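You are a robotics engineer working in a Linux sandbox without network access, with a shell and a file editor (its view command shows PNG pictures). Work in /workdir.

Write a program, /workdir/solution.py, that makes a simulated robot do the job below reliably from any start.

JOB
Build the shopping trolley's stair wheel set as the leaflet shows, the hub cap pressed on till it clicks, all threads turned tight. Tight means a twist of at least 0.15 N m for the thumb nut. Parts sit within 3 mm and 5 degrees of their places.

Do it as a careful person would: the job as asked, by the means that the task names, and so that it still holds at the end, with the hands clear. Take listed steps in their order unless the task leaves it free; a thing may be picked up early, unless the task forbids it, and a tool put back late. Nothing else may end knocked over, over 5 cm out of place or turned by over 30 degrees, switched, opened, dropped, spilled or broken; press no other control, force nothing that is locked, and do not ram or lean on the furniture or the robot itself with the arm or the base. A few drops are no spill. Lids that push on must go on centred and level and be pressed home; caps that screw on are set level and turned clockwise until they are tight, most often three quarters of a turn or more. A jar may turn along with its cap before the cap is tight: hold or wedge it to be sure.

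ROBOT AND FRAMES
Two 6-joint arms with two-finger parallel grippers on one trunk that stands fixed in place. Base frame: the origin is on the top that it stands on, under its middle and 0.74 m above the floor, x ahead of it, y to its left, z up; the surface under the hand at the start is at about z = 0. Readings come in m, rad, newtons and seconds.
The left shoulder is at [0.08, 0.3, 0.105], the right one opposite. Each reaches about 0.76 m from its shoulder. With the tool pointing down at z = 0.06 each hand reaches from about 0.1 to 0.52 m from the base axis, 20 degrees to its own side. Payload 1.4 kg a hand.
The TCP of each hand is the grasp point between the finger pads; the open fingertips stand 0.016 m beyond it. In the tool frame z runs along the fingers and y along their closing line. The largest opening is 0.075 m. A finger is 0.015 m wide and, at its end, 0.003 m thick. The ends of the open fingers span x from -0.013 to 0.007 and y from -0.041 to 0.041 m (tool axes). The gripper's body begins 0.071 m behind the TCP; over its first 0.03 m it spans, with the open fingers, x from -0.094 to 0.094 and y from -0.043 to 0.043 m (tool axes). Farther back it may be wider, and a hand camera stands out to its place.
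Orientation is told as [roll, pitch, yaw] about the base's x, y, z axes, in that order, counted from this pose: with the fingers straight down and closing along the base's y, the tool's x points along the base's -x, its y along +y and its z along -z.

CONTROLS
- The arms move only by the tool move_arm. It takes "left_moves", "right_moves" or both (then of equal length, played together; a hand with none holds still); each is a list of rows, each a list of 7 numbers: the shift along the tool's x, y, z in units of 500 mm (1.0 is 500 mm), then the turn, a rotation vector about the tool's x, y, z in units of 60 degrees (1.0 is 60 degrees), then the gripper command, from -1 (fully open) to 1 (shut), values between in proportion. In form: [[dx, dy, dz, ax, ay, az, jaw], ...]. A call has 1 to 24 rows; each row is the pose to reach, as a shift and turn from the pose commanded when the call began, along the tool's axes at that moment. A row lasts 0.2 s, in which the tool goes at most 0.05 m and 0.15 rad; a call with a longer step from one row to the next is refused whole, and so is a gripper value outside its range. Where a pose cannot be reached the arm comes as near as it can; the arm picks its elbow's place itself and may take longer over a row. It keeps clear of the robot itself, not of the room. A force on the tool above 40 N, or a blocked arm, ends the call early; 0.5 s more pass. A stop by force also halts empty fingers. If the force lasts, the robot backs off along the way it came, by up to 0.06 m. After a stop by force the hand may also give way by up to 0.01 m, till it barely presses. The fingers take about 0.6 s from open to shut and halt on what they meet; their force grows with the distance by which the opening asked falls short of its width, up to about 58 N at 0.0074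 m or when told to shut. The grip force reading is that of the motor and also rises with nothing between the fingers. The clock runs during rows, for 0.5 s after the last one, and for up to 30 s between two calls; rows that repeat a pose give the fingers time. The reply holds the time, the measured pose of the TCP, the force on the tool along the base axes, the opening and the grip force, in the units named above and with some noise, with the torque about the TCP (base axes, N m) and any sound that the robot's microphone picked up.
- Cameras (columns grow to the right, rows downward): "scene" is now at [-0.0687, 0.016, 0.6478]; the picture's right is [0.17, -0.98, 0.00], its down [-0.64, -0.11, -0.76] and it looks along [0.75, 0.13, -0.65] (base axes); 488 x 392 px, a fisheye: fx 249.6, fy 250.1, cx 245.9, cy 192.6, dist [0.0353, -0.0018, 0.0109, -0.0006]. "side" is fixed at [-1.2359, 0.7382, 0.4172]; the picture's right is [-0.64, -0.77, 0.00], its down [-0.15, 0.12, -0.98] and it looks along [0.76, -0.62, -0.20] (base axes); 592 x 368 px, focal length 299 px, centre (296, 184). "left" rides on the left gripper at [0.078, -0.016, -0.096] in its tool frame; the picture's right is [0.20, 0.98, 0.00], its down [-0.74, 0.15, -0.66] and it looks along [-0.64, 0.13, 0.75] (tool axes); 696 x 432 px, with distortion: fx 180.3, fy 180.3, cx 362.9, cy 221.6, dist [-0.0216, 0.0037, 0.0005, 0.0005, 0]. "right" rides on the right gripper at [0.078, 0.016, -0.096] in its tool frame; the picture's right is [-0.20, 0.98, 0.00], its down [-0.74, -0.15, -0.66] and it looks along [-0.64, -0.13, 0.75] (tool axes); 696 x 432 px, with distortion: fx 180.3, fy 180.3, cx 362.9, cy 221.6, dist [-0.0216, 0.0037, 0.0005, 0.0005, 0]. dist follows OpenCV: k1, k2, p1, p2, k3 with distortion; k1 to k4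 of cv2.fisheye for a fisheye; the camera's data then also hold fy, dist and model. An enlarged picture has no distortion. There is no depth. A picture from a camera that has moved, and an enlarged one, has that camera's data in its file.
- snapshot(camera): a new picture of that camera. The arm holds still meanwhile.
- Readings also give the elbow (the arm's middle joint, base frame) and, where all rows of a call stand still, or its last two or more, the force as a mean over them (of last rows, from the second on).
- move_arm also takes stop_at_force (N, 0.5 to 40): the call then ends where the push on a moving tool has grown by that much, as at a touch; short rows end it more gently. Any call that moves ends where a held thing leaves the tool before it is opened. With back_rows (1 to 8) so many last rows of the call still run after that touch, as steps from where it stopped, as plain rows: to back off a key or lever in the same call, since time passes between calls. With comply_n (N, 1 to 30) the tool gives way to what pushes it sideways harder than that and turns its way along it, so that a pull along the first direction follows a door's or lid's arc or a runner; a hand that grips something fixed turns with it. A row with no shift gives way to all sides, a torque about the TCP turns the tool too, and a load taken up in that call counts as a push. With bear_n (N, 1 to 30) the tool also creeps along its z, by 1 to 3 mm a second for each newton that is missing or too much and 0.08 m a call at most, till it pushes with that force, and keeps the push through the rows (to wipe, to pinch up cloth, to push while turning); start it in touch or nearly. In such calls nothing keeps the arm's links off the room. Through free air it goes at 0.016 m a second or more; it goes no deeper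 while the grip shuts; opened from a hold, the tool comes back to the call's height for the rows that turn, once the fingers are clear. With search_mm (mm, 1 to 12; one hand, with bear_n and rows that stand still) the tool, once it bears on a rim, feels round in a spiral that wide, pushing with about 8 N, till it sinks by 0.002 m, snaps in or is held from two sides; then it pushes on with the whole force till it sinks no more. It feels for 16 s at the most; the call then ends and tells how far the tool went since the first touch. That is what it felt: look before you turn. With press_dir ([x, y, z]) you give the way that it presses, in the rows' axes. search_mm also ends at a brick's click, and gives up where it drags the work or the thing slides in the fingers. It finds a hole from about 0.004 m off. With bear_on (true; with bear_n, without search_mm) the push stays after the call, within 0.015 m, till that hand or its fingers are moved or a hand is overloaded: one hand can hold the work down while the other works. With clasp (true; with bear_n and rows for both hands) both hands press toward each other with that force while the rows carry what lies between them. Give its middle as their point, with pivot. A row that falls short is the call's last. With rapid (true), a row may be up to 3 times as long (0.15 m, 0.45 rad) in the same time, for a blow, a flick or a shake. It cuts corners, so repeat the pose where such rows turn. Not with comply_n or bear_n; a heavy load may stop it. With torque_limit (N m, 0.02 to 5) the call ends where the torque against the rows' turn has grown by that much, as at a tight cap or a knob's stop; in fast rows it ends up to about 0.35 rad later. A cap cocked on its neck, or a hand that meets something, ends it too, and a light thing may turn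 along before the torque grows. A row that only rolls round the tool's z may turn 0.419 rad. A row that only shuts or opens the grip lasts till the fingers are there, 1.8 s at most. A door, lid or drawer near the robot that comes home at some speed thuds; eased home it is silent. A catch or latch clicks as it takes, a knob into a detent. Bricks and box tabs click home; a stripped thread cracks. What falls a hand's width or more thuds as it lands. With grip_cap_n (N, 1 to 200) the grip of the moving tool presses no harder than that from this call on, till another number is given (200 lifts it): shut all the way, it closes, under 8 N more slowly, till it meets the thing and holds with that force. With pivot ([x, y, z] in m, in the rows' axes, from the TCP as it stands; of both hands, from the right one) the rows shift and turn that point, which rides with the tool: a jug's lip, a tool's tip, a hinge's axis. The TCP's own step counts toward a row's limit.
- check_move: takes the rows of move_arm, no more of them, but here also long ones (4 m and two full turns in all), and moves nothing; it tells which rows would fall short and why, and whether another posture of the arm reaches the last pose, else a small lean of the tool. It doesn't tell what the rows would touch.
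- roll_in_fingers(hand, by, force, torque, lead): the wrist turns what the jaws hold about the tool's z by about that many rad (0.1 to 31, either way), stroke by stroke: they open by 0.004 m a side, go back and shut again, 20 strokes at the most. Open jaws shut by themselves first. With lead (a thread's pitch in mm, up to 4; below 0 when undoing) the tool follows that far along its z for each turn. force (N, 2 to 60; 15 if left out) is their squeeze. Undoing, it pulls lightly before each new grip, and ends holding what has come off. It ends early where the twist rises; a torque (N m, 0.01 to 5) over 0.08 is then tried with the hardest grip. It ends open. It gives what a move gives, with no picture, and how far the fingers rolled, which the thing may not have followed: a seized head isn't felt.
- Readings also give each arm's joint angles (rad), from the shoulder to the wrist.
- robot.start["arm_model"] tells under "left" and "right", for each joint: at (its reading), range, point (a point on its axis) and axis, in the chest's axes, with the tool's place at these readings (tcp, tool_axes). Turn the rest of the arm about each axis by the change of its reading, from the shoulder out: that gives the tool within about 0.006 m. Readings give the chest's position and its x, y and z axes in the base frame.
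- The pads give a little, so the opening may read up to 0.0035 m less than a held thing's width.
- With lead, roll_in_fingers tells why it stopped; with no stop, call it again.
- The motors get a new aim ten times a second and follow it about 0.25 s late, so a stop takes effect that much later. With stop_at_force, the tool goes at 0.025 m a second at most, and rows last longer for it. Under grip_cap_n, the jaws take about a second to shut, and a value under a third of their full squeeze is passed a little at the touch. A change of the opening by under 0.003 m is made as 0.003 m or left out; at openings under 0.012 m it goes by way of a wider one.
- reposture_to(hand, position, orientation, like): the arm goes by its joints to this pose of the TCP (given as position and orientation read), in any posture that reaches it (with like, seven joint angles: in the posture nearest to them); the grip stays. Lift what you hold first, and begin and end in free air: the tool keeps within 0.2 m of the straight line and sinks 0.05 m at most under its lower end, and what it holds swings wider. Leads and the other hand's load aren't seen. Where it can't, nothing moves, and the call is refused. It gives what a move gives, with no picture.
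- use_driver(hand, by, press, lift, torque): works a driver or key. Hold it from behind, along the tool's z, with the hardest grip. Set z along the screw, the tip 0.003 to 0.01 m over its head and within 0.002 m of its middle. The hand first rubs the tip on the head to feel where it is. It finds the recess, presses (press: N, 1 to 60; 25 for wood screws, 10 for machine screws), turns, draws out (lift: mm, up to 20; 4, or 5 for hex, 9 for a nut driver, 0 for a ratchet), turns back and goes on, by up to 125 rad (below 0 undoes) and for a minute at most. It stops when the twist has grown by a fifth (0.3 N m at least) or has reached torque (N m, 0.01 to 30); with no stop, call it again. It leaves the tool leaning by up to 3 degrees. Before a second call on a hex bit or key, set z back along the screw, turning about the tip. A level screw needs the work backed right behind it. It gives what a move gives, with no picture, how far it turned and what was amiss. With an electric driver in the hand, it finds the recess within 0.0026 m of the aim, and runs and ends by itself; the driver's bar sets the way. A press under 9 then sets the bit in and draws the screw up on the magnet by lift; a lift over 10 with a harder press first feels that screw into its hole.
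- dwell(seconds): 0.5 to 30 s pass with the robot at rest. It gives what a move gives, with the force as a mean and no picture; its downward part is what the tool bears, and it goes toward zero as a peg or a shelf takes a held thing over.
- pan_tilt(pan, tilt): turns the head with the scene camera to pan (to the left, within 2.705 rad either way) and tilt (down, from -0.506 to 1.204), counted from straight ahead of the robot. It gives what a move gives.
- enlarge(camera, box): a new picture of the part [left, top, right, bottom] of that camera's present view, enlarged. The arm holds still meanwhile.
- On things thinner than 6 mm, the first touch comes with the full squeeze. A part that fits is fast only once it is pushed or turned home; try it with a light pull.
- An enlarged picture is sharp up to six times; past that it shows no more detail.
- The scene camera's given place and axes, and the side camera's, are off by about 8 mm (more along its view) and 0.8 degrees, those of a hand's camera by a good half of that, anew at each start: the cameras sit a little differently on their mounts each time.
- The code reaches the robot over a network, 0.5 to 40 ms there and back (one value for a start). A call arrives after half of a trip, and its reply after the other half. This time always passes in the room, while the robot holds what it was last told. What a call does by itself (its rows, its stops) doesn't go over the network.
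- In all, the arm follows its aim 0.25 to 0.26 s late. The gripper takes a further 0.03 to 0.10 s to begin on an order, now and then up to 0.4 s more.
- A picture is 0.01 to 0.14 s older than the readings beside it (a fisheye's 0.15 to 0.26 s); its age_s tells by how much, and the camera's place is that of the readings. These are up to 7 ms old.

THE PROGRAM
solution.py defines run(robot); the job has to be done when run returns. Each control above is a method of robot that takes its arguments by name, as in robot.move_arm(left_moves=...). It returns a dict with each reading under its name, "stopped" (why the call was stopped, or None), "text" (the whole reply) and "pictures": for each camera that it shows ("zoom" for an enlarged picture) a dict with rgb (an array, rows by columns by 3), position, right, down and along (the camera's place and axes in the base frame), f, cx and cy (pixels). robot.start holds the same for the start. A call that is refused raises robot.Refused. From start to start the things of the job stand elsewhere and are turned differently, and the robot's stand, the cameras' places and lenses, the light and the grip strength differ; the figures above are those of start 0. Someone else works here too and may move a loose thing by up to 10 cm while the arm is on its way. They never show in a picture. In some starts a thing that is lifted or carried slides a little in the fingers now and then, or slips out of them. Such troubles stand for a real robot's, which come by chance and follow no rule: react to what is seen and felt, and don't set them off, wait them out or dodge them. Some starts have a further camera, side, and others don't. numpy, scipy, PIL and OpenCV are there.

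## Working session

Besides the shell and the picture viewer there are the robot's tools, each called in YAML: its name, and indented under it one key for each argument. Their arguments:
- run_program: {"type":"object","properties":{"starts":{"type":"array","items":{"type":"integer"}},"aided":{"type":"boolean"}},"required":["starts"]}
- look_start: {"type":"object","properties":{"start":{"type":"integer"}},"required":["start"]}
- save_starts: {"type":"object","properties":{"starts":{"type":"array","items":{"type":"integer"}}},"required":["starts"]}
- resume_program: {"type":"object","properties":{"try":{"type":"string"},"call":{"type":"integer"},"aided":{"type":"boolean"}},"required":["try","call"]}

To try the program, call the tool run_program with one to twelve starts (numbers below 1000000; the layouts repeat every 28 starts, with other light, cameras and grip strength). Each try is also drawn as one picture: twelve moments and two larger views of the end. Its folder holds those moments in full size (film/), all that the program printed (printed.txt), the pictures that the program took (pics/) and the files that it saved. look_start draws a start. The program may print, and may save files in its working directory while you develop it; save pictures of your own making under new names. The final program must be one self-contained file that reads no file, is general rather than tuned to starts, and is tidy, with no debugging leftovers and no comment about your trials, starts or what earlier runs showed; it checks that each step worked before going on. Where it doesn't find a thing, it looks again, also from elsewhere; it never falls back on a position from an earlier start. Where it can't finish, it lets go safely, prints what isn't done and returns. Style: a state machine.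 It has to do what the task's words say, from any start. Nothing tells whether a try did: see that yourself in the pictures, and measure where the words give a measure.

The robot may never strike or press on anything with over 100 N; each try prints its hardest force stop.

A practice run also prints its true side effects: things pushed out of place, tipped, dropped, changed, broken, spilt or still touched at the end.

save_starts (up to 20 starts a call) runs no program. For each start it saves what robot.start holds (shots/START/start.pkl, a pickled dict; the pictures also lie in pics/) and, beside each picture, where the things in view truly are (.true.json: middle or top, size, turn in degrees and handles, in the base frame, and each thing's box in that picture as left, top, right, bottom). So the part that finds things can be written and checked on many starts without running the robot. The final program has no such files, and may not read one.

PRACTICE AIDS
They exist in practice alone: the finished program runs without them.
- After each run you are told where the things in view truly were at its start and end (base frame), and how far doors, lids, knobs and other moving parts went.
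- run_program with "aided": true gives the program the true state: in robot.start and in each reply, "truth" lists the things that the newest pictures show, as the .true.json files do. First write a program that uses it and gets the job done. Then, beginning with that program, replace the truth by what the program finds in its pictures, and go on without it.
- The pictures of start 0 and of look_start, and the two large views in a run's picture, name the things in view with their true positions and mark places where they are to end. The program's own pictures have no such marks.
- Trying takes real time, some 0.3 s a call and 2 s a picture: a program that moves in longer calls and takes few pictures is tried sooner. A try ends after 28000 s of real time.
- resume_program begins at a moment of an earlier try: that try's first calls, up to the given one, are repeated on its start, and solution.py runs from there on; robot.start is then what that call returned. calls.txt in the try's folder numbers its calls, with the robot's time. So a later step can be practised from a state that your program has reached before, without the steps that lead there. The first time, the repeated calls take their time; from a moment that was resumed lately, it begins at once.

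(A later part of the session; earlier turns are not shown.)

```bash
cd /workdir; cat src/60_bench.py src/35_search.py
```

```text
# ---------------------------------------------------------------------------------------------
# What is known of the table, how it is measured, and where the hands can go
# ---------------------------------------------------------------------------------------------

TURNS = (0, 0.3, -0.3, 0.6, -0.6, 0.9, -0.9, 1.2, -1.2, 1.5, -1.5)
LEANS = np.array([0, 6, 12, 18, 24, 30, 36]) * DEG
STEEP_GRIP = 0.0, -40 * DEG, 13.0   # from this grip a fallen tube can be turned upright
PIN_RANGE = 175.0, 390.0    # from the arm's base: here the hand can turn freely over a pin


def grip_pose(thing, yaw, lean=0.0, along=0.0):
    """The tool's pose for taking a thing. A fallen tube is taken across, this far along from its
    middle, with the yaw counted from its axis."""
    kind = thing.kind
    if kind.lies:
        pinch = carry(thing.pose, (along, 0, kind.width / 2))
        pose = tool_pose(pinch, heading(thing.pose[:, 0]) + yaw, lean) @ frame((-1.5, 0, -9))
        return clear_above(pose, max(0.0, pinch[2] - kind.width / 2))
    half = (kind.height - kind.tips) / 2
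    pinch = carry(thing.pose, (0, 0, kind.tips + half * np.cos(lean) + 6.5 * np.sin(lean)))
    return tool_pose(pinch, yaw, lean) @ frame((-0.5, 0, half - Fingers.tip))


def clear_above(pose, ground):
    """The tool's pose, raised as far as needed to keep the hand off the ground."""
    return raised(pose, max(0.0, ground + 1.6 - carry(pose, Fingers(40).hull())[:, 2].min()))


class Bench:
    """One arm does the work; the other, the helper, holds the set while nuts are tightened."""

    def __init__(self, robot):
        self.rig = Rig(robot)
        self.arm, self.helper = self.rig.arms
        self.axle = None        # the axle plate, with all that is on it
        self.loose = []         # the other parts
        self.pegs = []          # the bare pegs of the board
        self.bare = False       # which cells of the table were seen to be bare
        self.head_error = HOME  # what puts the head camera's findings right
        self.mishap = None      # the hand's pose when something last went wrong with a part
        self.part = None        # the part that is being worked on
        self.seat = None        # its place, in the axle plate's frame
        self.held = None        # its pose in the tool's frame
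        self.yaw = 0.0          # the hand's yaw over the seat
        self.aside = np.zeros(3)    # how far beside the measured seat the part is to be tried
        self.pressed = None     # the nut on which the helper presses

    @property
    def in_hand(self):
        return self.held is not None and self.part in self.loose

    def missing(self):
        """The kinds of which not all parts are known."""
        known = [thing.kind.standing for thing in self.loose + [self.axle] + self.axle.carried]
        kinds = LEAFLET if self.mishap is None else LEAFLET + [FALLEN_SPACER, FALLEN_BUSH]
        return [kind for kind in kinds if known.count(kind.standing) < len(kind.seats)]

    def obstacles(self, *but):
        """The shapes of all that stands on the table, but for some things."""
        things = [thing for thing in self.loose + [self.axle] if thing not in but]
        pegs = self.pegs + [level(thing.pose) for thing in things if thing.on_peg]
        return [piece for thing in things for piece in thing.placed] + [(PEG, peg) for peg in pegs]

    # -- seeing

    def scan(self, kinds):
        """Where the head camera seems to see things of these kinds."""
        pictures = self.rig.scan()
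        self.bare = self.bare | bare_cells(pictures)
        return [Thing(lead.kind, self.head_error @ lead.pose) for lead in detect(pictures, kinds)]

    def hiders(self, picture, thing):
        """All that may stand between the camera and a thing."""
        pieces = list(picture.fingers)
        if self.in_hand:
            self.part.pose = picture.tool @ self.held
        if self.pressed:
            pieces.append((Fingers(0), self.helper.tool))
        return pieces + [piece for other in self.loose + [self.axle]
                         if other is not thing and apart(other.pose, thing.pose) < 200
                         for piece in other.placed]

    def sight(self, thing, slack):
        """Measures a thing that stands within slack mm of its known place. Gives the picture, or
        None if the thing is not there."""
        kind = thing.kind
        turn = 0 if kind.round else np.clip(slack / 2, 8 if kind.lies else 1.5, 20)
        picture = self.arm.look(extent(thing.placed), slack + 4)
        hiders = self.hiders(picture, thing)
        sag = max(0.0, norm(picture.tool[:2, 3] - self.arm.base) - 380) / 30
        spread = six_of(slack + sag, 0.4 + sag, 0.3 + sag / 5, turn + 0.01)
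        if kind.lies:   # on the table, on the peg board or aslant between them
            spread[[2, 4]] = 5, 8 * DEG
        body = thing.body if slack > 10 else thing.firm_body
        fits = [fit([picture], body, along_sight(thing.pose, picture.eye, stand)
                    if kind.standing.stand else level(thing.pose), spread, six_of(slack, 0, 0, turn),
                    hiders=hiders) for stand in {kind.standing.stand, 0}]
        found = max(fits, key=lambda one: one.match + 0.005 * one.pose[2, 3] * kind.round)
        if found.match < (0.7 if kind.lies else 0.55) or found.count < 15:
            return None
        thing.pose = found.pose
        return picture

    def sight_axle(self, slack):
        """Measures the axle plate, and looks farther if it has been moved. Gives the picture."""
        start, picture = self.axle.pose, self.sight(self.axle, slack)
        for turn, x, y in product((0, 0.7, -0.7), (0, -70, 70), (0, -70, 70)):
            if not picture:
                self.axle.pose = frame((x, y, 0)) @ start @ frame(spin=(0, 0, turn))
                picture = self.sight(self.axle, 40) and self.sight(self.axle, 4)
        if not picture:
            self.axle.pose = start
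            raise Trouble("the axle plate is not to be seen")
        return picture

    def sight_seated(self, part):
        """Measures how a part sits on the axle plate. Tells whether it is there."""
        axle, picture = self.axle, self.sight_axle(4)
        rest = Thing(axle.kind, axle.pose, [other for other in axle.carried if other is not part])
        play = 0.35 if part.kind is THUMB_NUT else 0.6
        guess = axle.pose @ raised(self.seat, part.pose[2, 3] - self.seat[2, 3])
        found = fit([picture], part.body, guess,
                    six_of(play, 2, play, 0.01 if part.kind.round else 0.5), six_of(play, 6, 0, 0),
                    hiders=self.hiders(picture, axle) + rest.placed)
        if found.match > 0.5:
            part.pose = inv(axle.pose) @ found.pose
        log("SITS", part.kind.name, six(inv(self.seat) @ part.pose), truth_of(self, part))
        return found.match > 0.5

    def sight_held(self):
        """Measures how the part lies in the fingers, where it may have slid and tilted."""
        arm, kind = self.arm, self.part.kind
        if not arm.grips(kind):
            raise Trouble(f"the {kind.name} is not in the fingers")
        picture = arm.look(extent(placed(kind.body, arm.tool @ self.held)), 10)
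        spread = np.r_[3, 0.5, 3, DEG * np.array([0.7, 5, 0.01 if kind.round else 2])]
        for reach in ([5, 0, 7, 0, 0, 0], [9, 2, 12, 0, 12 * DEG, 0]):
            found = fit([picture], kind.body, picture.tool @ self.held, spread, reach,
                        picture.tool @ frame((0, 0, 10)), self.hiders(picture, self.part))
            if found.match > 0.6:
                break
        if found.match < 0.5:
            raise Trouble(f"the {kind.name} does not lie in the fingers as it should")
        held = inv(picture.tool) @ found.pose
        slid = norm(held[:3, 3] - self.held[:3, 3]) > 1
        log("SLID" if slid else "held", six(held), "moved", held[:3, 3] - self.held[:3, 3])
        self.held = held if slid else between(self.held, held, 0.6)

    def add_sighting(self, arm, thing, slack, leeway):
        """Improves an arm's calibration by one view of a thing. Tells whether it saw the thing."""
        picture = arm.look(extent(thing.placed), slack + 10)
        found = recognise(picture, thing, slack)
        if found:
            arm.sightings.append(Sighting(arm.joints, picture.read, thing,
                                          inv(picture.camera) @ found.pose, found.doubt))
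            arm.calibrate_joints(leeway)
        return bool(found)

    def foot(self):
        """How far the held part's foot is off its seat's axis, and its height."""
        lack = inv(self.on_axis(0) @ self.held) @ self.arm.tool @ self.held
        turn = 0 if self.part.kind.round else abs(heading(lack[:, 0])) * Star.arm
        log("foot", six(lack), "push %.1f" % self.arm.push)
        return norm(lack[:2, 3]) + 0.5 * turn, lack[2, 3]

    # -- planning

    def has_room(self, pose, width, rise, margin=3.0, depth=6.0):
        """Whether the hand, opened for this width, can sink to a pose from rise mm above it, and
        be aimed deeper by depth."""
        arm = self.arm
        hand = carry(pose, Fingers(width + 18).hull())
        if (hand[:, 2].min() < 1.5 or inside(self.obstacles(self.part), hand, margin).any()
                or not arm.reaches(pose) or not arm.reaches(raised(pose, rise))):
            return False
        inward = frame(np.r_[8 * (arm.base - pose[:2, 3]) / norm(arm.base - pose[:2, 3]), -depth])
        return arm.accepts([arm.aloft(pose), raised(pose, rise), pose, inward @ pose])

    def way_out(self):
        """The shift that draws the part out from under the wheels of the set."""
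        outline, shift = extent(self.part.placed)[:, :2], np.zeros(2)
        hubs = [(self.axle.pose @ wheel.pose)[:2, 3] for wheel in self.axle.carried
                if wheel.kind is TROLLEY_WHEEL]
        for hub in 3 * hubs:
            away = self.part.pose[:2, 3] + shift - hub
            lack = WHEEL.radius + 5 - norm(outline + shift - hub, axis=1).min()
            shift += max(lack, 0) * away / norm(away)
        return shift

    def seat_pose(self, held, yaw, height):
        """The tool's pose that holds the part upright over its seat, its foot at this height."""
        kind = self.part.kind
        mouth = self.axle.pose @ raised(self.seat, kind.entry - self.seat[2, 3])
        upright = level(mouth, mouth[2, 3] + height - kind.entry)
        lack = yaw - heading(-(upright @ inv(held))[:, 0])
        if not kind.round:
            lack = THIRD * np.round(lack / THIRD)
        return frame(self.aside) @ upright @ frame(spin=(0, 0, lack)) @ inv(held)

    def on_axis(self, height):
        return self.seat_pose(self.held, self.yaw, height)

    def plan_seating(self, held):
        """The hand's yaw for putting on a part that it holds so; None if there is none."""
        kind, height = self.part.kind, self.seat[2, 3]
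        turns = TURNS if kind.round else (0, 1.0, -1.0)
        for (margin, depth), turn in product([(2, 35), (2, 6), (-1.5, 6)], turns):
            yaw = self.arm.bearing(self.axle.pose @ self.seat) + turn
            if self.has_room(self.seat_pose(held, yaw, height), kind.width,
                             kind.entry + 8 - height, margin, depth):
                return yaw
        return None

    def grips_with_room(self):
        """The ways to take the part, the best first: arguments for grip_pose."""
        part, bearing = self.part, self.arm.bearing(self.part.pose)
        if part.kind.lies:
            ahead = np.pi * (np.cos(heading(part.pose[:, 0]) - bearing) < 0)
            ways = [(1.0, STEEP_GRIP)] * part.laid + [
                (margin, (ahead + flip, lean * DEG, along)) for margin, lean, along, flip
                in product((1, -2), (0, 15, -15, 28), (0, 12, -12), (0, np.pi))]
        else:
            ways = [(3.0, (bearing + turn, lean)) for lean, turn in product(LEANS, TURNS)]
        for margin, grip in ways:
            pose = grip_pose(part, *grip)
            if self.has_room(pose, part.kind.width, 35, margin) and (
                    part.kind is not OUTER_PLATE
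                    or self.plan_seating(inv(pose) @ part.pose) is not None):
                yield grip

    def plan_clearing(self, kind, held):
        """A place well in the open for setting down a part that is held so, and the tool's pose
        there. A tube that is laid down has to leave room for the steep grip."""
        arm, hull, options = self.arm, Fingers(kind.width + 18).hull()[::5], []
        clearance = CELL * distance_transform_edt(np.pad(self.bare, 1))
        grip = clear_above(frame(spin=(0, 0, -heading(-inv(held)[:, 0]))) @ inv(held), 0)
        grips = [grip] + [grip_pose(Thing(kind, HOME), *STEEP_GRIP)] * kind.lies
        points = np.concatenate([carry(one, hull) for one in grips] + [extent(kind.body)])
        for out, bearing, turn in product(range(200, 400, 30), np.linspace(-1.5, 1.5, 25),
                                          (-1.7, -1.4, 1.4, 1.7) if kind.lies else TURNS):
            place = frame((*arm.base, 0), (0, 0, bearing)) @ frame((out, 0, 0), (0, 0, turn))
            low = carry(inv(self.head_error) @ place, points[points[:, 2] < 80])
            cell = np.rint((low - TABLE[0, 0])[:, :2] / CELL).astype(int) + 1
            room = clearance[tuple(cell.clip(0, np.array(clearance.shape) - 1).T)]
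            options.append((-room.clip(0, 40).mean() - room.min().clip(0, 40), place))
        for _, place in sorted(options, key=lambda option: option[0]):
            if (all(self.has_room(place @ one, kind.width, 25, 8.0, 0.0) for one in grips)
                    and not inside(self.obstacles(self.part), place[None, :3, 3], kind.radius + 5)):
                log("clearing", six(place), "score", _)
                return place, place @ grip
        raise Trouble(f"there is no room to set the {kind.name} down")

    def plan_stroke(self):
        """The yaws at which the longest clockwise stroke round the seat's pin starts and ends."""
        bearing, runs = self.arm.bearing(self.axle.pose @ self.seat), [[]]
        for yaw in bearing + np.linspace(1.55, -1.55, 11):
            pose = self.seat_pose(self.held, yaw, self.seat[2, 3] - 2)
            if self.arm.reaches(raised(pose, 20)) and self.arm.accepts([raised(pose, 20), pose]):
                runs[-1].append(yaw)
            else:
                runs.append([])
        longest = max(runs, key=len)
        log("stroke range", np.array(longest) - bearing)
        if len(longest) < 3:
            raise Trouble("there is no room to turn the nut")
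        return longest[0], longest[-1]

    def plan_place(self, nuts):
        """The pose nearest to its own at which the axle plate's pins are all in easy reach. If
        nuts are given, one of them is to point at the helper: that one is given with the pose."""
        hub, radius = self.axle.pose[:2, 3], Star.arm + (WHEEL.radius if self.axle.carried else Star.tip)
        shifts = np.arange(-80, 81, 8.0)
        x, y, turn = np.array(list(product(shifts, shifts, np.linspace(-2.4, 2.4, 49)))).T
        poses = frame(np.c_[x, y, 0 * x]) @ self.axle.pose @ frame(spin=np.outer(turn, (0, 0, 1)))
        hubs, pins = poses[:, :2, 3], (poses[:, None] @ np.array(AXLES))[..., :2, 3]
        reach = norm(pins - self.arm.base, axis=2)
        awkward = np.maximum(PIN_RANGE[0] - reach, 0) + np.maximum(reach - PIN_RANGE[1], 0)
        others = KDTree(extent(self.obstacles(self.axle))[:, :2])
        crowded = np.maximum(radius + 6 - others.query(hubs)[0],
                             WHEEL.radius + 6 - others.query(pins)[0].min(1)).clip(0)
        cost = norm(hubs - hub, axis=1) + 12 * np.abs(turn) + 20 * crowded
        plans = [] if nuts else [(cost + 4 * awkward.max(1), None)]
        for nut in nuts:
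            pin = int(np.argmin([apart(nut.pose, axle) for axle in AXLES]))
            askew = np.abs(wrapped(heading((pins[:, pin] - hubs).T)
                                   - heading((self.helper.base - hubs).T)))
            plans.append((cost + 4 * np.delete(awkward, pin, 1).max(1)
                          + 400 * np.maximum(askew - 0.2, 0), nut))
        cost, nut = min(plans, key=lambda plan: plan[0].min())
        return level(poses[cost.argmin()]), nut

    def pressing_pose(self, nut):
        """The pose in which the helper's shut fingers touch the top of a nut. They come in flat and
        on edge, to leave the other hand room."""
        top = self.axle.pose @ raised(nut.pose, NUT.height)
        leaning = tool_pose(top[:3, 3], self.helper.bearing(top), 52 * DEG)
        rolled = min((leaning @ frame(spin=(0, 0, roll)) for roll in (-np.pi / 2, np.pi / 2)),
                     key=lambda pose: pose[0, 0])
        return rolled @ frame((-1.5, 2.8 * np.sign(rolled[2, 1]), -Fingers.tip))


# ---------------------------------------------------------------------------------------------
# Finding parts anywhere on the table: by colour and size first, then by their edges
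# ---------------------------------------------------------------------------------------------

CELL = 3.0


def cells(xs, ys):
    return np.stack(np.meshgrid(xs, ys, [0.0], indexing="ij"), -1)[:, :, 0]


TABLE = cells(np.arange(0, 640, CELL), np.arange(-750, 750, CELL))


def plan_view(picture, height):
    """The picture's shades laid on a level plane over the table, and which cells it shows."""
    pixels = picture.project(TABLE + (0, 0, height)).astype(np.float32)
    shade = np.log(cv2.GaussianBlur(picture.rgb, (0, 0), 1.0) + 6)
    return cv2.remap(shade, pixels, None, cv2.INTER_LINEAR), picture.shows(pixels)


def likeness(shade, colour):
    """How much shades, counted from the table's, are like a colour: from 0 to 1."""
    red, green, blue = np.moveaxis(shade, -1, 0)
    tint = np.stack([(red + green + blue) / 3, red - green, blue - green], -1)
    return np.exp(-0.5 * np.square((tint - colour[0]) / colour[1]).sum(-1))


def table_shade(pictures):
    views = [plan_view(picture, 0) for picture in pictures]
    return np.median(np.concatenate([shade[shown & (np.abs(TABLE[..., 0] - 270) < 200)]
                                     for shade, shown in views]), axis=0)


def bare_cells(pictures):
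    """Which cells of the table some of the pictures shows to be bare."""
    table, views = table_shade(pictures), [plan_view(picture, 0) for picture in pictures]
    bare = [shown & (likeness(shade - table, BARE) > 0.2) for shade, shown in views]
    return median_filter(np.any(bare, axis=0), 3)


def covers(kind, points, margin):
    """Which points, in a part's frame, its outline covers when grown by the margin."""
    x, y = np.abs(points[..., 0]), np.abs(points[..., 1])
    if kind.lies:
        return (x < kind.standing.height / 2 + margin) & (y < kind.width / 2 + margin)
    if kind.round:
        return np.hypot(x, y) < kind.radius + margin
    return kind.body[0][0].holds(points + (0, 0, 3.5), margin)


def stencils(kind, yaw):
    """Two filters that take the mean: over the part, and over a band around it."""
    count = int(kind.radius / CELL) + 7
    span = np.arange(-count, count + 1) * CELL
    points = carry(frame(spin=(0, 0, -yaw)), cells(span, span))
    within, near, far = (covers(kind, points, margin) for margin in (-1, 7, 16))
    return within / within.sum(), (far & ~near) / (far & ~near).sum()


def hunches(picture, kind, table):
    """Poses at which the picture shows a patch of this kind's colour and size, each with a mark
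    from 0 to 1. But for the tubes, which may be on their board, there has to be table round it."""
    height = min(kind.height, kind.body[0][0].height)
    shade, shown = plan_view(picture, kind.stand + 0.6 * height)
    alike, bare = (likeness(shade - table, colour) * shown for colour in (kind.colour, BARE))
    yaws = [0.0] if kind.round else np.arange(15 if kind.lies else 10) * 12 * DEG
    answers = np.array([cv2.filter2D(alike, -1, np.subtract(*stencils(kind, yaw))) for yaw in yaws])
    ground = 1.0 if kind.standing.stand else cv2.filter2D(bare, -1, stencils(kind, 0)[1])
    marks = answers.max(0) * np.minimum(4 * ground, 1)
    peaks = map(tuple, np.argwhere((marks >= maximum_filter(marks, 9)) & (marks > 0.15)))
    return [(frame(TABLE[cell] + (0, 0, kind.stand), (0, 0, yaws[answers[(..., *cell)].argmax()])),
             marks[cell]) for cell in sorted(peaks, key=lambda cell: -marks[cell])[:12]]


def along_sight(pose, eye, height):
    """The upright pose at this height that lies on the same line of sight."""
    ray = pose[:3, 3] - eye
    return level(frame(ray * (height - pose[2, 3]) / ray[2]) @ pose, height)


def detect(pictures, kinds):
    """The things of these kinds that pictures of one camera seem to show: the large kinds first,
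    and of each the likeliest first."""
    table, leads = table_shade(pictures), []
    for picture, kind in product(pictures, kinds):
        turn = 0 if kind.round else 9
        for pose, mark in hunches(picture, kind, table):
            if picture.shows(picture.project(carry(pose, (0, 0, kind.height / 2))), 20):
                found = fit([picture], kind.body, pose, six_of(15, 12, 1, turn + 0.01),
                            six_of(12, 0, 0, turn))
                if found.match > 0.5 and found.match + mark > 1.05:
                    leads.append((-kind.radius, -found.match - mark,
                                  Thing(kind, along_sight(found.pose, picture.eye, kind.stand))))
    return [lead[2] for lead in sorted(leads, key=lambda lead: lead[:2])]
```

```bash
cd /workdir; cat src/40_arm.py
```

```text
# ---------------------------------------------------------------------------------------------
# The robot
# ---------------------------------------------------------------------------------------------

class Rig:
    """The robot, with its latest readings and its cameras."""

    def __init__(self, robot):
        self.robot, self.readings, self.clicked = robot, robot.start, False
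        self.lenses = {name: dict(data, size=np.array(np.shape(data["rgb"])[1::-1]), rgb=None)
                       for name, data in robot.start["pictures"].items()}
        self.arms = [Arm(self, hand) for hand in ("left", "right")]

    def call(self, control, **arguments):
        try:
            reply = getattr(self.robot, control)(**arguments)
        except self.robot.Refused as refusal:
            raise Trouble(f"{control} was refused: {refusal}") from refusal
        if "left_position" in reply:
            self.readings = reply
        heard = reply["text"].partition("heard:")[2]
        self.clicked = self.clicked or "snap" in heard or "click" in heard
        if reply.get("stopped"):    # a stop sets both aims to where the hands are
            for arm in self.arms:
                arm.aim, arm.adrift = arm.read, False
        return reply

    def enlarge(self, camera, directions):
        """An enlarged picture that takes in these directions (camera axes), as far as it can."""
        lens = self.lenses[camera]
        aside = norm(directions[:, :2], axis=1, keepdims=True) + 1e-9
        angle = np.minimum(np.arctan2(aside, directions[:, 2:]), 1.15)
        radius = angle if lens.get("model") == "fisheye" else np.tan(angle)
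        radius = radius * (1 + lens["dist"][0] * radius ** 2 + lens["dist"][1] * radius ** 4)
        pixels = directions[:, :2] / aside * radius * lens["f"] + (lens["cx"], lens["cy"])
        low, high = np.clip([pixels.min(0), pixels.max(0)], 0, lens["size"])
        shape = lens["size"] if camera != "scene" else np.full(2, lens["size"].min())
        half = shape / 2 * np.clip(((high - low) / shape).max(), 1 / 6, 1)
        middle = np.clip((low + high) / 2, half, lens["size"] - half)
        box = [int(round(value)) for value in np.r_[middle - half, middle + half]]
        return self.call("enlarge", camera=camera, box=box)["pictures"]["zoom"]

    def scan(self):
        """Pictures of the head camera that cover the table between them."""
        pictures = []
        for pan, tilt in [(1.3, 0.78), (0.65, 0.78), (0, 0.78), (-0.65, 0.78), (-1.3, 0.78),
                          (-0.9, 1.13), (0, 1.13), (0.9, 1.13)]:
            self.call("pan_tilt", pan=pan, tilt=tilt)
            data = self.enlarge("scene", np.array([(-0.34, 0, 1), (0.34, 0, 1)]))
            pictures.append(Picture(data, camera_frame(data)))
        return pictures


Sighting = namedtuple("Sighting", "joints read thing seen doubt")
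Sighting.__doc__ = """A thing on the table as the hand's camera saw it, for the calibration."""


class Arm:
    """One arm. Poses are true ones, unless named 'read': as the motors tell them."""
    USED = [0, 1, 3, 4, 5, 6]
    STIFFNESS = np.array([80, 80, 80, 10, 10, 6.5])     # N m per rad
    OPEN = 75.0
    CRUISE = 128.0
    # The errors: six joint offsets, the base's tilt about x and y, the shoulder's sag with reach,
    # and an offset of the tool.
    ERROR_MEAN = np.r_[np.zeros(7), -0.9 * DEG, np.zeros(7)]
    ERROR_SPREAD = np.r_[np.array([2.5, 2, 3, 3, 3, 3, 0.4, 0.4, 0.3]) * DEG, 1, 1, 1,
                         np.full(3, 0.25 * DEG)]
    START_SPREAD = np.array([4, 8, 4])      # they nearly cancel at the place where the tool starts

    def __init__(self, rig, hand):
        self.rig, self.hand = rig, hand
        start = rig.readings
        model, chest = start["arm_model"][hand], np.eye(4)
        chest[:3, :3] = np.array(start["chest axes"]).T
        chest[:3, 3] = 1000 * np.array(start["chest position"])
        self.zero = np.array(model["at"])[self.USED]
        self.limits = np.array(model["range"])[self.USED].T
        self.points = carry(chest, 1000 * np.array(model["point"])[self.USED])
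        self.axes = np.array(model["axis"])[self.USED] @ chest[:3, :3].T
        self.axes /= norm(self.axes, axis=1, keepdims=True)
        self.tool_at_zero = chest @ frame(1000 * np.array(model["tcp"]), Rotation.from_matrix(
            np.array(model["tool_axes"]).T).as_rotvec())
        self.base = self.points[0, :2]
        self.read_mount = inv(self.read) @ camera_frame(start["pictures"][hand])
        self.mount = self.read_mount
        self.error, self.sightings = self.ERROR_MEAN, []
        self.mounted = self.calibrated = False
        self.aim, self.asked_opening = self.read, self.OPEN
        self.adrift = False     # whether the aim is only roughly known

    # -- readings

    def reading(self, name):
        return np.array(self.rig.readings[f"{self.hand}_{name}"], float)

    @property
    def read(self):
        spin = Rotation.from_euler("xyz", self.reading("orientation")).as_rotvec()
        return frame(1000 * self.reading("position"), spin) @ FINGERS_DOWN

    @property
    def joints(self):
        return self.reading("joint angles")[self.USED]

    @property
    def opening(self):
        return 1000 * float(self.reading("gripper_width"))

    @property
    def tool(self):
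        return self.correction(self.joints) @ self.read

    @property
    def push(self):
        """How hard the tool presses down. It grows by about 0.8 N for each mm that the aim sinks
        under a tool that is held up."""
        return self.reading("wrist_force")[2]

    @property
    def twist(self):
        """How hard the tool turns clockwise, friction included."""
        return self.reading("ft_torque")[2]

    # -- kinematics

    def chain(self, joints):
        """The tool's frame, and the frames of the links."""
        turns = frame(spin=self.axes * (joints - self.zero)[:, None])
        turns[:, :3, 3] = self.points - np.einsum("kij,kj->ki", turns[:, :3, :3], self.points)
        links = [HOME]
        for turn in turns:
            links.append(links[-1] @ turn)
        return links[-1] @ self.tool_at_zero, np.array(links[:-1])

    def correction(self, joints, error=None):
        """What turns the read pose into the true one, at these joint angles."""
        error = self.error if error is None else error
        read = self.chain(joints)[0]
        bent = joints + error[:6]
        bent[1] += error[8] * (norm(read[:2, 3] - self.base) - 280) / 100
        foot = frame(self.points[0])
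        return (foot @ frame(spin=(error[6], error[7], 0)) @ inv(foot) @ self.chain(bent)[0]
                @ offset(error[9:]) @ inv(read))

    def slopes(self, joints):
        """The tool's frame, and how it shifts and turns with each joint."""
        tool, links = self.chain(joints)
        axes = np.einsum("kij,kj->ki", links[:, :3, :3], self.axes)
        points = np.einsum("kij,kj->ki", links[:, :3, :3], self.points) + links[:, :3, 3]
        return tool, np.cross(axes, tool[:3, 3] - points), axes

    def solve(self, read, joints=None):
        """The joint angles that come nearest to a read pose, and by how many mm they miss it."""
        if joints is None:
            joints = np.array([heading(read[:2, 3] - self.base) * self.axes[0, 2],
                               0.3, 1.6, 1.2, np.pi / 2, 0])
        for _ in range(40):
            tool, shifts, turns = self.slopes(joints)
            miss = np.r_[read[:3, 3] - tool[:3, 3], 200 * offset_of(read @ inv(tool))[3:]]
            if norm(miss) < 0.02:
                break
            slope = np.c_[shifts, 200 * turns].T
            change = np.linalg.solve(slope.T @ slope + 20 * np.eye(6), slope.T @ miss)
            change *= min(1, 0.5 / np.abs(change).max())
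            joints = np.clip(joints + change, self.limits[0] + 0.03, self.limits[1] - 0.03)
        return joints, norm(miss)

    def read_for(self, pose):
        """The read pose at which the tool truly stands at this pose, with its joint angles and
        by how much they miss."""
        read, joints = pose, None
        for _ in range(3):
            joints, miss = self.solve(read, joints)
            read = inv(self.correction(joints)) @ pose
        return read, joints, miss

    def reaches(self, pose):
        _, joints, miss = self.read_for(pose)
        return miss < 0.5 and joints[2] > 0.45

    def accepts(self, poses):
        """Asks the robot whether the arm gets to these poses without meeting the robot itself."""
        rows = self.rows_for([self.read_for(pose)[0] for pose in poses])
        return "every row" in self.rig.call("check_move", **{f"{self.hand}_moves": rows})["text"]

    def bearing(self, pose):
        return heading(pose[:2, 3] - self.base)

    # -- moving

    def rows_for(self, reads):
        units = np.r_[[500] * 3, [np.pi / 3] * 3]
        jaw = float(np.clip(1 - 2 * self.asked_opening / self.OPEN, -1, 1))
        return [[*(offset_of(inv(self.aim) @ read) / units).round(7).tolist(), jaw]
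                for read in reads]

    def play(self, reads, **options):
        """Runs through read poses, one a row."""
        for first in range(0, len(reads), 24):
            part = reads[first:first + 24]
            reply = self.rig.call("move_arm", **{f"{self.hand}_moves": self.rows_for(part)},
                                  **options)
            if reply["stopped"]:
                raise Trouble(reply["stopped"])
            if "out of reach" in reply["text"]:
                self.aim = raised(self.read, -self.push / 0.8 if self.push > 6 else 0)
                self.adrift = True
                raise Trouble(f"the place is out of the {self.hand} arm's reach")
            self.aim = part[-1]

    @staticmethod
    def paced(way, pace):
        """Rows along a way of poses, at most pace mm apart, starting and ending gently."""
        steps = [offset_of(inv(a) @ b) for a, b in zip(way, way[1:])]
        marks = np.cumsum([0] + [max(norm(s[:3]) / pace, norm(s[3:]) / 0.11, 1e-6) for s in steps])
        count = int(np.ceil(1.25 * marks[-1]))
        share = np.arange(1, count + 1) / count
        share -= 0.25 * np.sin(2 * np.pi * share) / (2 * np.pi)
        places = np.interp(share * marks[-1], marks, np.arange(len(way)))
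        legs = np.minimum(places.astype(int), len(way) - 2)
        return [between(way[leg], way[leg + 1], place - leg) for leg, place in zip(legs, places)]

    def move(self, pose, pace=20.0, **options):
        """Goes straight to a pose."""
        read = self.read_for(pose)[0]
        self.play(self.paced([self.aim, read], pace) + [read], **options)

    def aloft(self, pose):
        """The pose at cruising height above this one, leaning outward if the reach needs it."""
        high = raised(pose, max(0.0, self.CRUISE - pose[2, 3]))
        outward = (pose[:2, 3] - self.base) / norm(pose[:2, 3] - self.base)
        for lean in np.arange(0, 50, 4) * DEG:
            leaning = high.copy()
            leaning[:3, :3] = (frame(spin=lean * np.cross((*outward, 0), (0, 0, 1))) @ high)[:3, :3]
            if self.reaches(leaning):
                return leaning
        return high

    def lookout(self, place):
        """A pose near the arm's base from which the hand's camera sees a place."""
        distance = norm(place[:2] - self.base)
        out = np.clip(distance - 30, 180, 320)
        lean = max(0.0, np.arctan2(distance - out + 80, 224) - 28 * DEG)
        return self.aloft(frame((*self.base, 0), (0, 0, heading(place[:2] - self.base)))
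                          @ tool_pose((out, 0, self.CRUISE), 0, lean))

    def travel(self, goal):
        """Rises to cruising height, goes over by the joints and sinks to the goal."""
        first, last = (self.read_for(self.aloft(end))[1]
                       for end in (self.correction(self.joints) @ self.aim, goal))
        way = [self.aloft(self.correction(joints) @ self.chain(joints)[0])
               for joints in np.linspace(first, last, 2 + int(4 * np.abs(last - first).max()))]
        reads = [self.read_for(pose)[0] for pose in way + [goal]]
        self.play(self.paced([self.aim] + reads, 30.0) + reads[-1:])
        if norm(self.tool[:3, 3] - goal[:3, 3]) > 15 and not self.adrift:
            raise Trouble(f"the {self.hand} hand did not get to its place")

    def nudge(self, pose, gain=1.0, sink=0.0):
        """Shifts the aim by what the tool still lacks to a pose, since soft joints trail it, and
        lowers it by sink."""
        read, wanted = self.read, inv(self.correction(self.joints)) @ pose
        aim = raised(self.aim @ offset(gain * offset_of(inv(read) @ wanted)), -sink)
        self.play(self.paced([self.aim, aim], 6.0) + [aim])

    def settle(self, pose, within=0.5, tries=6):
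        """Nudges the tool in free air until it stands at a pose."""
        for _ in range(tries):
            if self.push > 12:
                raise Trouble(f"something is in the {self.hand} hand's way")
            lack = pose[:3, 3] - self.tool[:3, 3]
            turn = norm(offset_of(inv(self.tool) @ pose)[3:])
            if norm(lack[:2]) < within and abs(lack[2]) < 1.5 * within and turn < 0.5 * DEG:
                break
            self.nudge(pose, 0.9)

    def relieve(self):
        """Takes the push off the tool."""
        for _ in range(2):
            self.play(self.paced([self.aim, self.read], 8.0) + [self.read])

    def press(self, force):
        """Adds this force to the push of a tool that is held up. The aim is shifted the way that
        the soft joints give, so that nothing pushes sideways."""
        tool, shifts, _ = self.slopes(self.joints)
        bent = self.joints - shifts[:, 2] * force / 1000 / self.STIFFNESS
        aim = self.chain(bent)[0] @ inv(tool) @ self.aim
        self.play(self.paced([self.aim, aim], 6.0) + [aim])

    def rise(self, height):
        self.move(raised(self.tool, height), 10.0)

    def park(self, inward=0.0, height=340.0):
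        """Draws the hand back and up, swung by this angle toward the other arm. An aim that is
        adrift is set anew there."""
        bearing = -inward * np.sign(self.base[1])
        self.travel(frame((*self.base, 0), (0, 0, bearing)) @ tool_pose((320, 0, height), 0, 65 * DEG))
        if self.adrift:
            aim, self.adrift = self.read, False
            self.rig.call("reposture_to", hand=self.hand, position=self.reading("position").tolist(),
                          orientation=self.reading("orientation").tolist(),
                          like=self.reading("joint angles").tolist())
            self.aim = aim

    def grips(self, kind):
        """Whether the opening is that for a part of this kind; the pads give a little."""
        return abs(self.opening - kind.width + 1) < 4

    def jaws(self, opening, **options):
        self.asked_opening = opening
        self.play([self.aim], **options)

    # -- seeing

    def look(self, points, border=6.0):
        """An enlarged picture of these points and of the border round them."""
        local = carry(inv(self.tool @ self.mount), points)
        corners = border * np.array([(-1, -1, 0), (-1, 1, 0), (1, -1, 0), (1, 1, 0)])
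        data = self.rig.enlarge(self.hand, (local[:, None] + corners).reshape(-1, 3))
        read = camera_frame(data) @ inv(self.read_mount)
        picture = Picture(data, self.correction(self.joints) @ read @ self.mount)
        picture.read, picture.tool = read, picture.camera @ inv(self.mount)
        picture.fingers = [(Fingers(self.opening), picture.tool)]
        return picture

    def calibrate_mount(self):
        """Finds where the camera truly sits, from the open fingers. Tells whether it did."""
        picture = self.look(carry(self.tool, [(7, y, z) for y in (-55, 55) for z in (15, -30)]), 10)
        picture.camera = self.read_mount
        found = fit([picture], [(Fingers(self.opening), HOME)], HOME,
                    [8, 8, 8, 0.3 * DEG, 0.3 * DEG, 0.3 * DEG], [12, 12, 16, 0, 0, 0],
                    pivot=self.read_mount)
        if found.match < 0.6:
            return False
        self.mount = inv(found.pose) @ self.read_mount
        return True

    def calibrate_joints(self, leeway):
        """Fits the arm's errors so that all sightings of a thing show it at one place on the
        table, within about leeway mm of where it was thought to be."""
        play = np.diag(np.square(np.r_[0.35, 0.35, 0.3, np.array([0.15, 0.15, 0.1]) * DEG]))
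        weights = [inv(np.linalg.cholesky(one.doubt + play)) for one in self.sightings]
        things = list({id(one.thing): one.thing for one in self.sightings}.values())
        groups = [[id(thing) for thing in things].index(id(one.thing)) for one in self.sightings]
        count = len(self.error)

        def poses(values):
            return [thing.pose @ frame((x, y, 0), (0, 0, yaw * DEG))
                    for thing, (x, y, yaw) in zip(things, values[count:].reshape(-1, 3))]

        def misses(values):
            error, places = self.ERROR_MEAN + values[:count] * self.ERROR_SPREAD, poses(values)
            at_start = self.correction(self.zero, error) @ self.tool_at_zero - self.tool_at_zero
            return np.concatenate([values[:count], values[count:] / leeway,
                                   at_start[:3, 3] / self.START_SPREAD] + [
                weight @ offset_of(inv(places[group]) @ self.correction(one.joints, error)
                                   @ one.read @ self.mount @ one.seen)
                for one, weight, group in zip(self.sightings, weights, groups)])

        start = np.r_[(self.error - self.ERROR_MEAN) / self.ERROR_SPREAD, np.zeros(3 * len(things))]
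        result = least_squares(misses, start, loss="soft_l1", f_scale=3, max_nfev=15)
        self.error = self.ERROR_MEAN + result.x[:count] * self.ERROR_SPREAD
        for thing, pose in zip(things, poses(result.x)):
            thing.pose = pose
        log("calibration", np.sqrt(np.mean(result.fun[len(start):] ** 2)), self.error[:9] / DEG)
```

```bash
cd /workdir; cat src/30_vision.py; cat tools/x_drop.py; cat tools/ld.py
```

```text
# ---------------------------------------------------------------------------------------------
# Pictures, and fitting a body's edges to them
# ---------------------------------------------------------------------------------------------

def camera_frame(data):
    """The frame that a picture's data give for its camera."""
    axes = np.array([data["right"], data["down"], data["along"]], float).T
    return frame(1000 * np.array(data["position"]), Rotation.from_matrix(axes).as_rotvec())


class Picture:
    """An enlarged picture, with the best known frame of its camera."""

    def __init__(self, data, camera):
        self.rgb = cv2.GaussianBlur(np.asarray(data["rgb"], np.float32), (0, 0), 0.6)
        self.focal, self.centre = data["f"], np.array([data["cx"], data["cy"]]) - 0.5
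        self.size = np.array(self.rgb.shape[1::-1])
        self.camera = camera

    @property
    def eye(self):
        return self.camera[:3, 3]

    def project(self, points):
        local = carry(inv(self.camera), points)
        return local[..., :2] / np.maximum(local[..., 2:], 1e-3) * self.focal + self.centre

    def shows(self, pixels, border=4):
        return ((pixels > border) & (pixels < self.size - 1 - border)).all(-1)

    def scale(self, point):
        """Pixels per mm at a point."""
        return self.focal / max(carry(inv(self.camera), point)[2], 30.0)

    def normals(self, points, tangents):
        along = self.project(points + 0.05 * tangents) - self.project(points)
        return along[:, ::-1] * (1, -1) / (norm(along, axis=1, keepdims=True) + 1e-9)

    def edge_field(self, blur):
        """Per pixel a complex number: its size tells how clear an edge is there, its angle is
        twice that of the edge's normal."""
        shade = np.log(cv2.GaussianBlur(self.rgb, (0, 0), max(0.5, blur / 3)) + 25)
        slope = (cv2.Sobel(shade, -1, 1, 0) + 1j * cv2.Sobel(shade, -1, 0, 1)) / 8
        field = (slope ** 2).sum(2) / ((np.abs(slope) ** 2).sum(2) + (0.03 / max(1, blur / 2)) ** 2)
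        return sum(unit * cv2.GaussianBlur(np.ascontiguousarray(part), (0, 0), blur / 2)
                   for unit, part in ((1, field.real), (1j, field.imag)))

    def nearest_edges(self, pixels, normals, reach):
        """How far along each normal the likeliest edge lies, and a weight for its clearness."""
        steps = np.arange(-reach - 3, reach + 3.01, 0.5)
        across = pixels[:, None] + normals[:, None] * steps[:, None]
        profile = 0
        for aside in (-2, -1, 0, 1, 2):
            spots = (across + aside * (normals[:, ::-1] * (1, -1))[:, None]).astype(np.float32)
            profile = profile + cv2.remap(self.rgb, spots[..., 0], spots[..., 1], cv2.INTER_LINEAR,
                                          borderMode=cv2.BORDER_REPLICATE) / 5
        slope = 2 * norm(gaussian_filter1d(profile, 1.5, axis=1, order=1), axis=2)
        clear = slope / (profile.mean(2) + 25)
        peak = (slope >= maximum_filter(slope, (1, 3))) & (np.abs(steps) <= reach)
        score = peak * np.minimum(clear, 0.2) * np.exp(-0.5 * (steps / (0.6 * reach)) ** 2)
        rows, best = np.arange(len(pixels)), np.clip(score.argmax(1), 1, len(steps) - 2)
        before, at, after = (slope[rows, best + k] for k in (-1, 0, 1))
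        shift = 0.25 * (before - after) / np.minimum(before - 2 * at + after, -1e-6)
        weight = np.clip((clear[rows, best] - 0.012) / 0.03, 0, 1) * (score[rows, best] > 0)
        return steps[best] + np.clip(shift, -0.5, 0.5), weight


Fit = namedtuple("Fit", "pose match count doubt")
Fit.__doc__ = """A body's pose, the share and the number of its edge points that were found in
the pictures, and the covariance of the pose about the pivot."""


def six_of(xy, z, tilt, yaw):
    """Six numbers for a fit, from mm and degrees."""
    return np.array([xy, xy, z, tilt * DEG, tilt * DEG, yaw * DEG])


def coarse_offsets(picture, edges, pivot, reach, keep):
    """The offsets about the pivot, within reach, that best lay the edges on the picture's."""
    points, tangents = edges
    thin = max(1, len(points) // 150)
    points, tangents = points[::thin], tangents[::thin]
    local = carry(inv(pivot), points)
    scale = picture.scale(points.mean(0))
    travel = np.asarray(reach) * np.r_[1, 1, 1, [norm(local, axis=1).mean()] * 3]
    moving = travel > 0
    step = max(0.6, 1.5 / scale, (np.prod(2 * travel[moving]) / 9000) ** (1 / moving.sum()))
    counts = 2 * np.ceil(travel / step).astype(int) + 1
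    grid = np.stack(np.meshgrid(*[np.linspace(-r, r, n) for r, n in zip(reach, counts)],
                                indexing="ij"), -1).reshape(-1, 6)
    moves = pivot @ offset(grid)
    pixels = picture.project(local @ moves[:, :3, :3].transpose(0, 2, 1) + moves[:, None, :3, 3])
    shown = picture.shows(pixels)
    column, row = np.rint(pixels * shown[..., None]).astype(int).transpose(2, 0, 1)
    wanted = (picture.normals(points, tangents) @ (1, -1j)) ** 2
    score = ((picture.edge_field(step * scale)[row, column] * wanted).real * shown).mean(1)
    peaks = np.flatnonzero(score >= maximum_filter(score.reshape(counts), 5).ravel())
    return grid[peaks[np.argsort(-score[peaks])[:keep]]]


def refine(pictures, edges, pivot, start, spread, reaches=(1.8, 1.2, 0.8, 0.5, 0.4)):
    """Gauss-Newton on the distances of model edges from picture edges. The offset about the pivot
    is drawn toward zero with these standard deviations."""
    step, prior = np.array(start, float), np.diag(1 / np.square(spread))
    for reach_mm in reaches:
        moved = pivot @ offset(step) @ inv(pivot)
        rows = []
        for picture, (points, tangents) in zip(pictures, edges):
            points, tangents = carry(moved, points), tangents @ moved[:3, :3].T
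            shown = picture.shows(picture.project(points))
            if not shown.any():
                continue
            points, tangents = points[shown], tangents[shown]
            pixels, normals = picture.project(points), picture.normals(points, tangents)
            scale = picture.scale(points.mean(0))
            reach = max(2.0, reach_mm * scale, 2.2 * reach_mm)
            gap, weight = picture.nearest_edges(pixels, normals, reach)
            push = np.stack([((picture.project(points + 0.01 * axis) - pixels) * normals).sum(1)
                             for axis in pivot[:3, :3].T], 1) / 0.01
            lever = carry(inv(pivot), points) - step[:3]
            each = np.ones(len(gap))
            rows.append((np.c_[push, np.cross(lever, push)], gap, weight,
                         each * max(0.5, reach / 3.5), each * np.hypot(1, 0.25 * scale),
                         each * max(1.0, 0.2 * scale)))
        if not rows:
            return step, 0.0, 0, inv(prior)
        slope, gap, weight, soft, noise, near = joined(rows)
        change = np.zeros(6)
        for _ in range(6):
            trust = weight / (1 + ((gap - slope @ change) / soft) ** 2) / noise ** 2
            firmness = slope.T @ (slope * trust[:, None]) + prior
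            change = np.linalg.solve(firmness, slope.T @ (trust * gap) - prior @ step)
        step += change
    found = (np.abs(gap - slope @ change) < near) & (weight > 0.3)
    return step, found.mean(), found.sum(), inv(firmness)


def fit(pictures, body, guess, spread, reach=None, pivot=None, hiders=()):
    """Fits a body to pictures. Spread (how sure the guess is) and reach (how far to search) are
    six numbers each: shifts and turns about the pivot, which is the guess unless given."""
    pivot = guess if pivot is None else pivot

    def pose_at(step):
        return pivot @ offset(step) @ inv(pivot) @ guess

    def edges_at(step):
        back = guess @ inv(pose_at(step))
        points, tangents = visible_edges(placed(body, pose_at(step)), pictures[0].eye, hiders)
        return carry(back, points), tangents @ back[:3, :3].T

    starts = [np.zeros(6)]
    edges = edges_at(starts[0])
    if len(edges[0]) < 10:
        return Fit(guess, 0.0, 0, np.diag(np.square(spread)))
    if reach is not None:
        starts += list(coarse_offsets(pictures[0], edges, pivot, reach, 3))
    trials = [refine(pictures, [edges] * len(pictures), pivot, start, spread) for start in starts]
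    trials.append(refine(pictures, [edges] * len(pictures), pivot, starts[0], spread,
                         (4, 3, 2, 1.2, 0.8, 0.5, 0.4)))
    step = max(trials, key=lambda trial: trial[2])[0]
    step, match, count, doubt = refine(pictures, [edges_at(step)] * len(pictures), pivot, step,
                                       spread)
    return Fit(pose_at(step), match, count, doubt)


def recognise(picture, thing, slack):
    """Fits a thing to the picture of a camera whose own place is unsure by slack mm. Gives None
    if the thing is not found."""
    for nearer in (0, 0.6 * slack, -0.6 * slack):
        pose, pivot = frame(-nearer * picture.camera[:3, 2]) @ thing.pose, picture.camera.copy()
        for _ in range(2):
            pivot[:3, 3] = extent(placed(thing.body, pose)).mean(0)
            rough = fit([picture], thing.body, pose, six_of(slack, slack / 2, 4, 5),
                        six_of(slack, slack / 4, 0, 5), pivot, picture.fingers)
            found = fit([picture], thing.body, rough.pose, six_of(5, 5, 3, 3), hiders=picture.fingers)
            if found.match > 0.62:
                return found
            pose = found.pose
    return None


# dev only: let tubes fall on purpose, to practise picking them up
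_bring = Job.bring; _dropped = []
def bring(self):
    kind = self.part.kind
    rng = np.random.default_rng(int(self.arm.zero[1] * 1e5 + self.axle.pose[0, 3]) + len(_dropped))
    if kind in (SPACER_TUBE, BRASS_BUSH) and _dropped.count(kind) < 1:
        _dropped.append(kind); a = rng.uniform(0, 7); arm = self.arm
        pose = frame(rng.uniform(4, 14) * np.array([np.cos(a), np.sin(a), 0]) + (0, 0, 12)) @ arm.tool @ frame(spin=(rng.choice([-.3, .3]), rng.uniform(-.1, .3), 0))
        arm.move(pose if arm.reaches(pose) else raised(arm.tool, 5), 10.0); arm.jaws(kind.width + 25); arm.jaws(0)
        raise Trouble("DEV DROP")
    return _bring(self)
Job.bring = bring
_choose = Job.choose
def choose(self):
    if self.todo[0][0] is TROLLEY_WHEEL: raise _Spent("stop")
    return _choose(self)
Job.choose = choose
DEV_BUDGET = 800
"""load(run) -> namespace of that run's program; job(run, call) -> Job at a checkpoint; fits(run)"""
import os,sys,pickle,glob,json,re,numpy as np,cv2
sys.path.insert(0,'/workdir/tools'); sys.path.insert(0,'/workdir')
import core
from tiles import truth
import io,zlib
class _U(pickle.Unpickler):
    def persistent_load(s,k): return None if k=="@robot" else getattr(core,k)
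    def find_class(s,m,n): return getattr(core,n) if hasattr(core,n) and not m.startswith(('numpy','scipy')) else super().find_class(m,n)
def loads(b): return _U(io.BytesIO(zlib.decompress(b))).load()
def ckpts(run): return pickle.load(open(f'/workdir/runs/{run}/ckpt.pkl','rb'))
def job(run,state=None,call=None,nth=0):
    ck=ckpts(run)
    if call is not None: return loads(ck[call])[0]
    for c in sorted(ck):
        j,name,_=loads(ck[c])
        if name==state:
            if nth==0: return j
            nth-=1
def fits(run): return loads(open(f'/workdir/runs/{run}/fits.bin','rb').read())
def picture(run,rec):
    calls=[int(l.split()[0]) for l in open(f'/workdir/runs/{run}/calls.txt') if 'enlarge' in l]
    files=sorted(glob.glob(f"/workdir/runs/{run}/pics/*_zoom.png"),key=lambda f:int(os.path.basename(f).split('_')[0]))
    f=files[len(files)-len(calls)+calls.index(rec['call'])]
    d=json.load(open(f[:-3]+'json')); d['rgb']=cv2.imread(f)[...,::-1]
    return core.Picture(d,rec['camera'])
np.set_printoptions(precision=1,suppress=True,linewidth=200)
```

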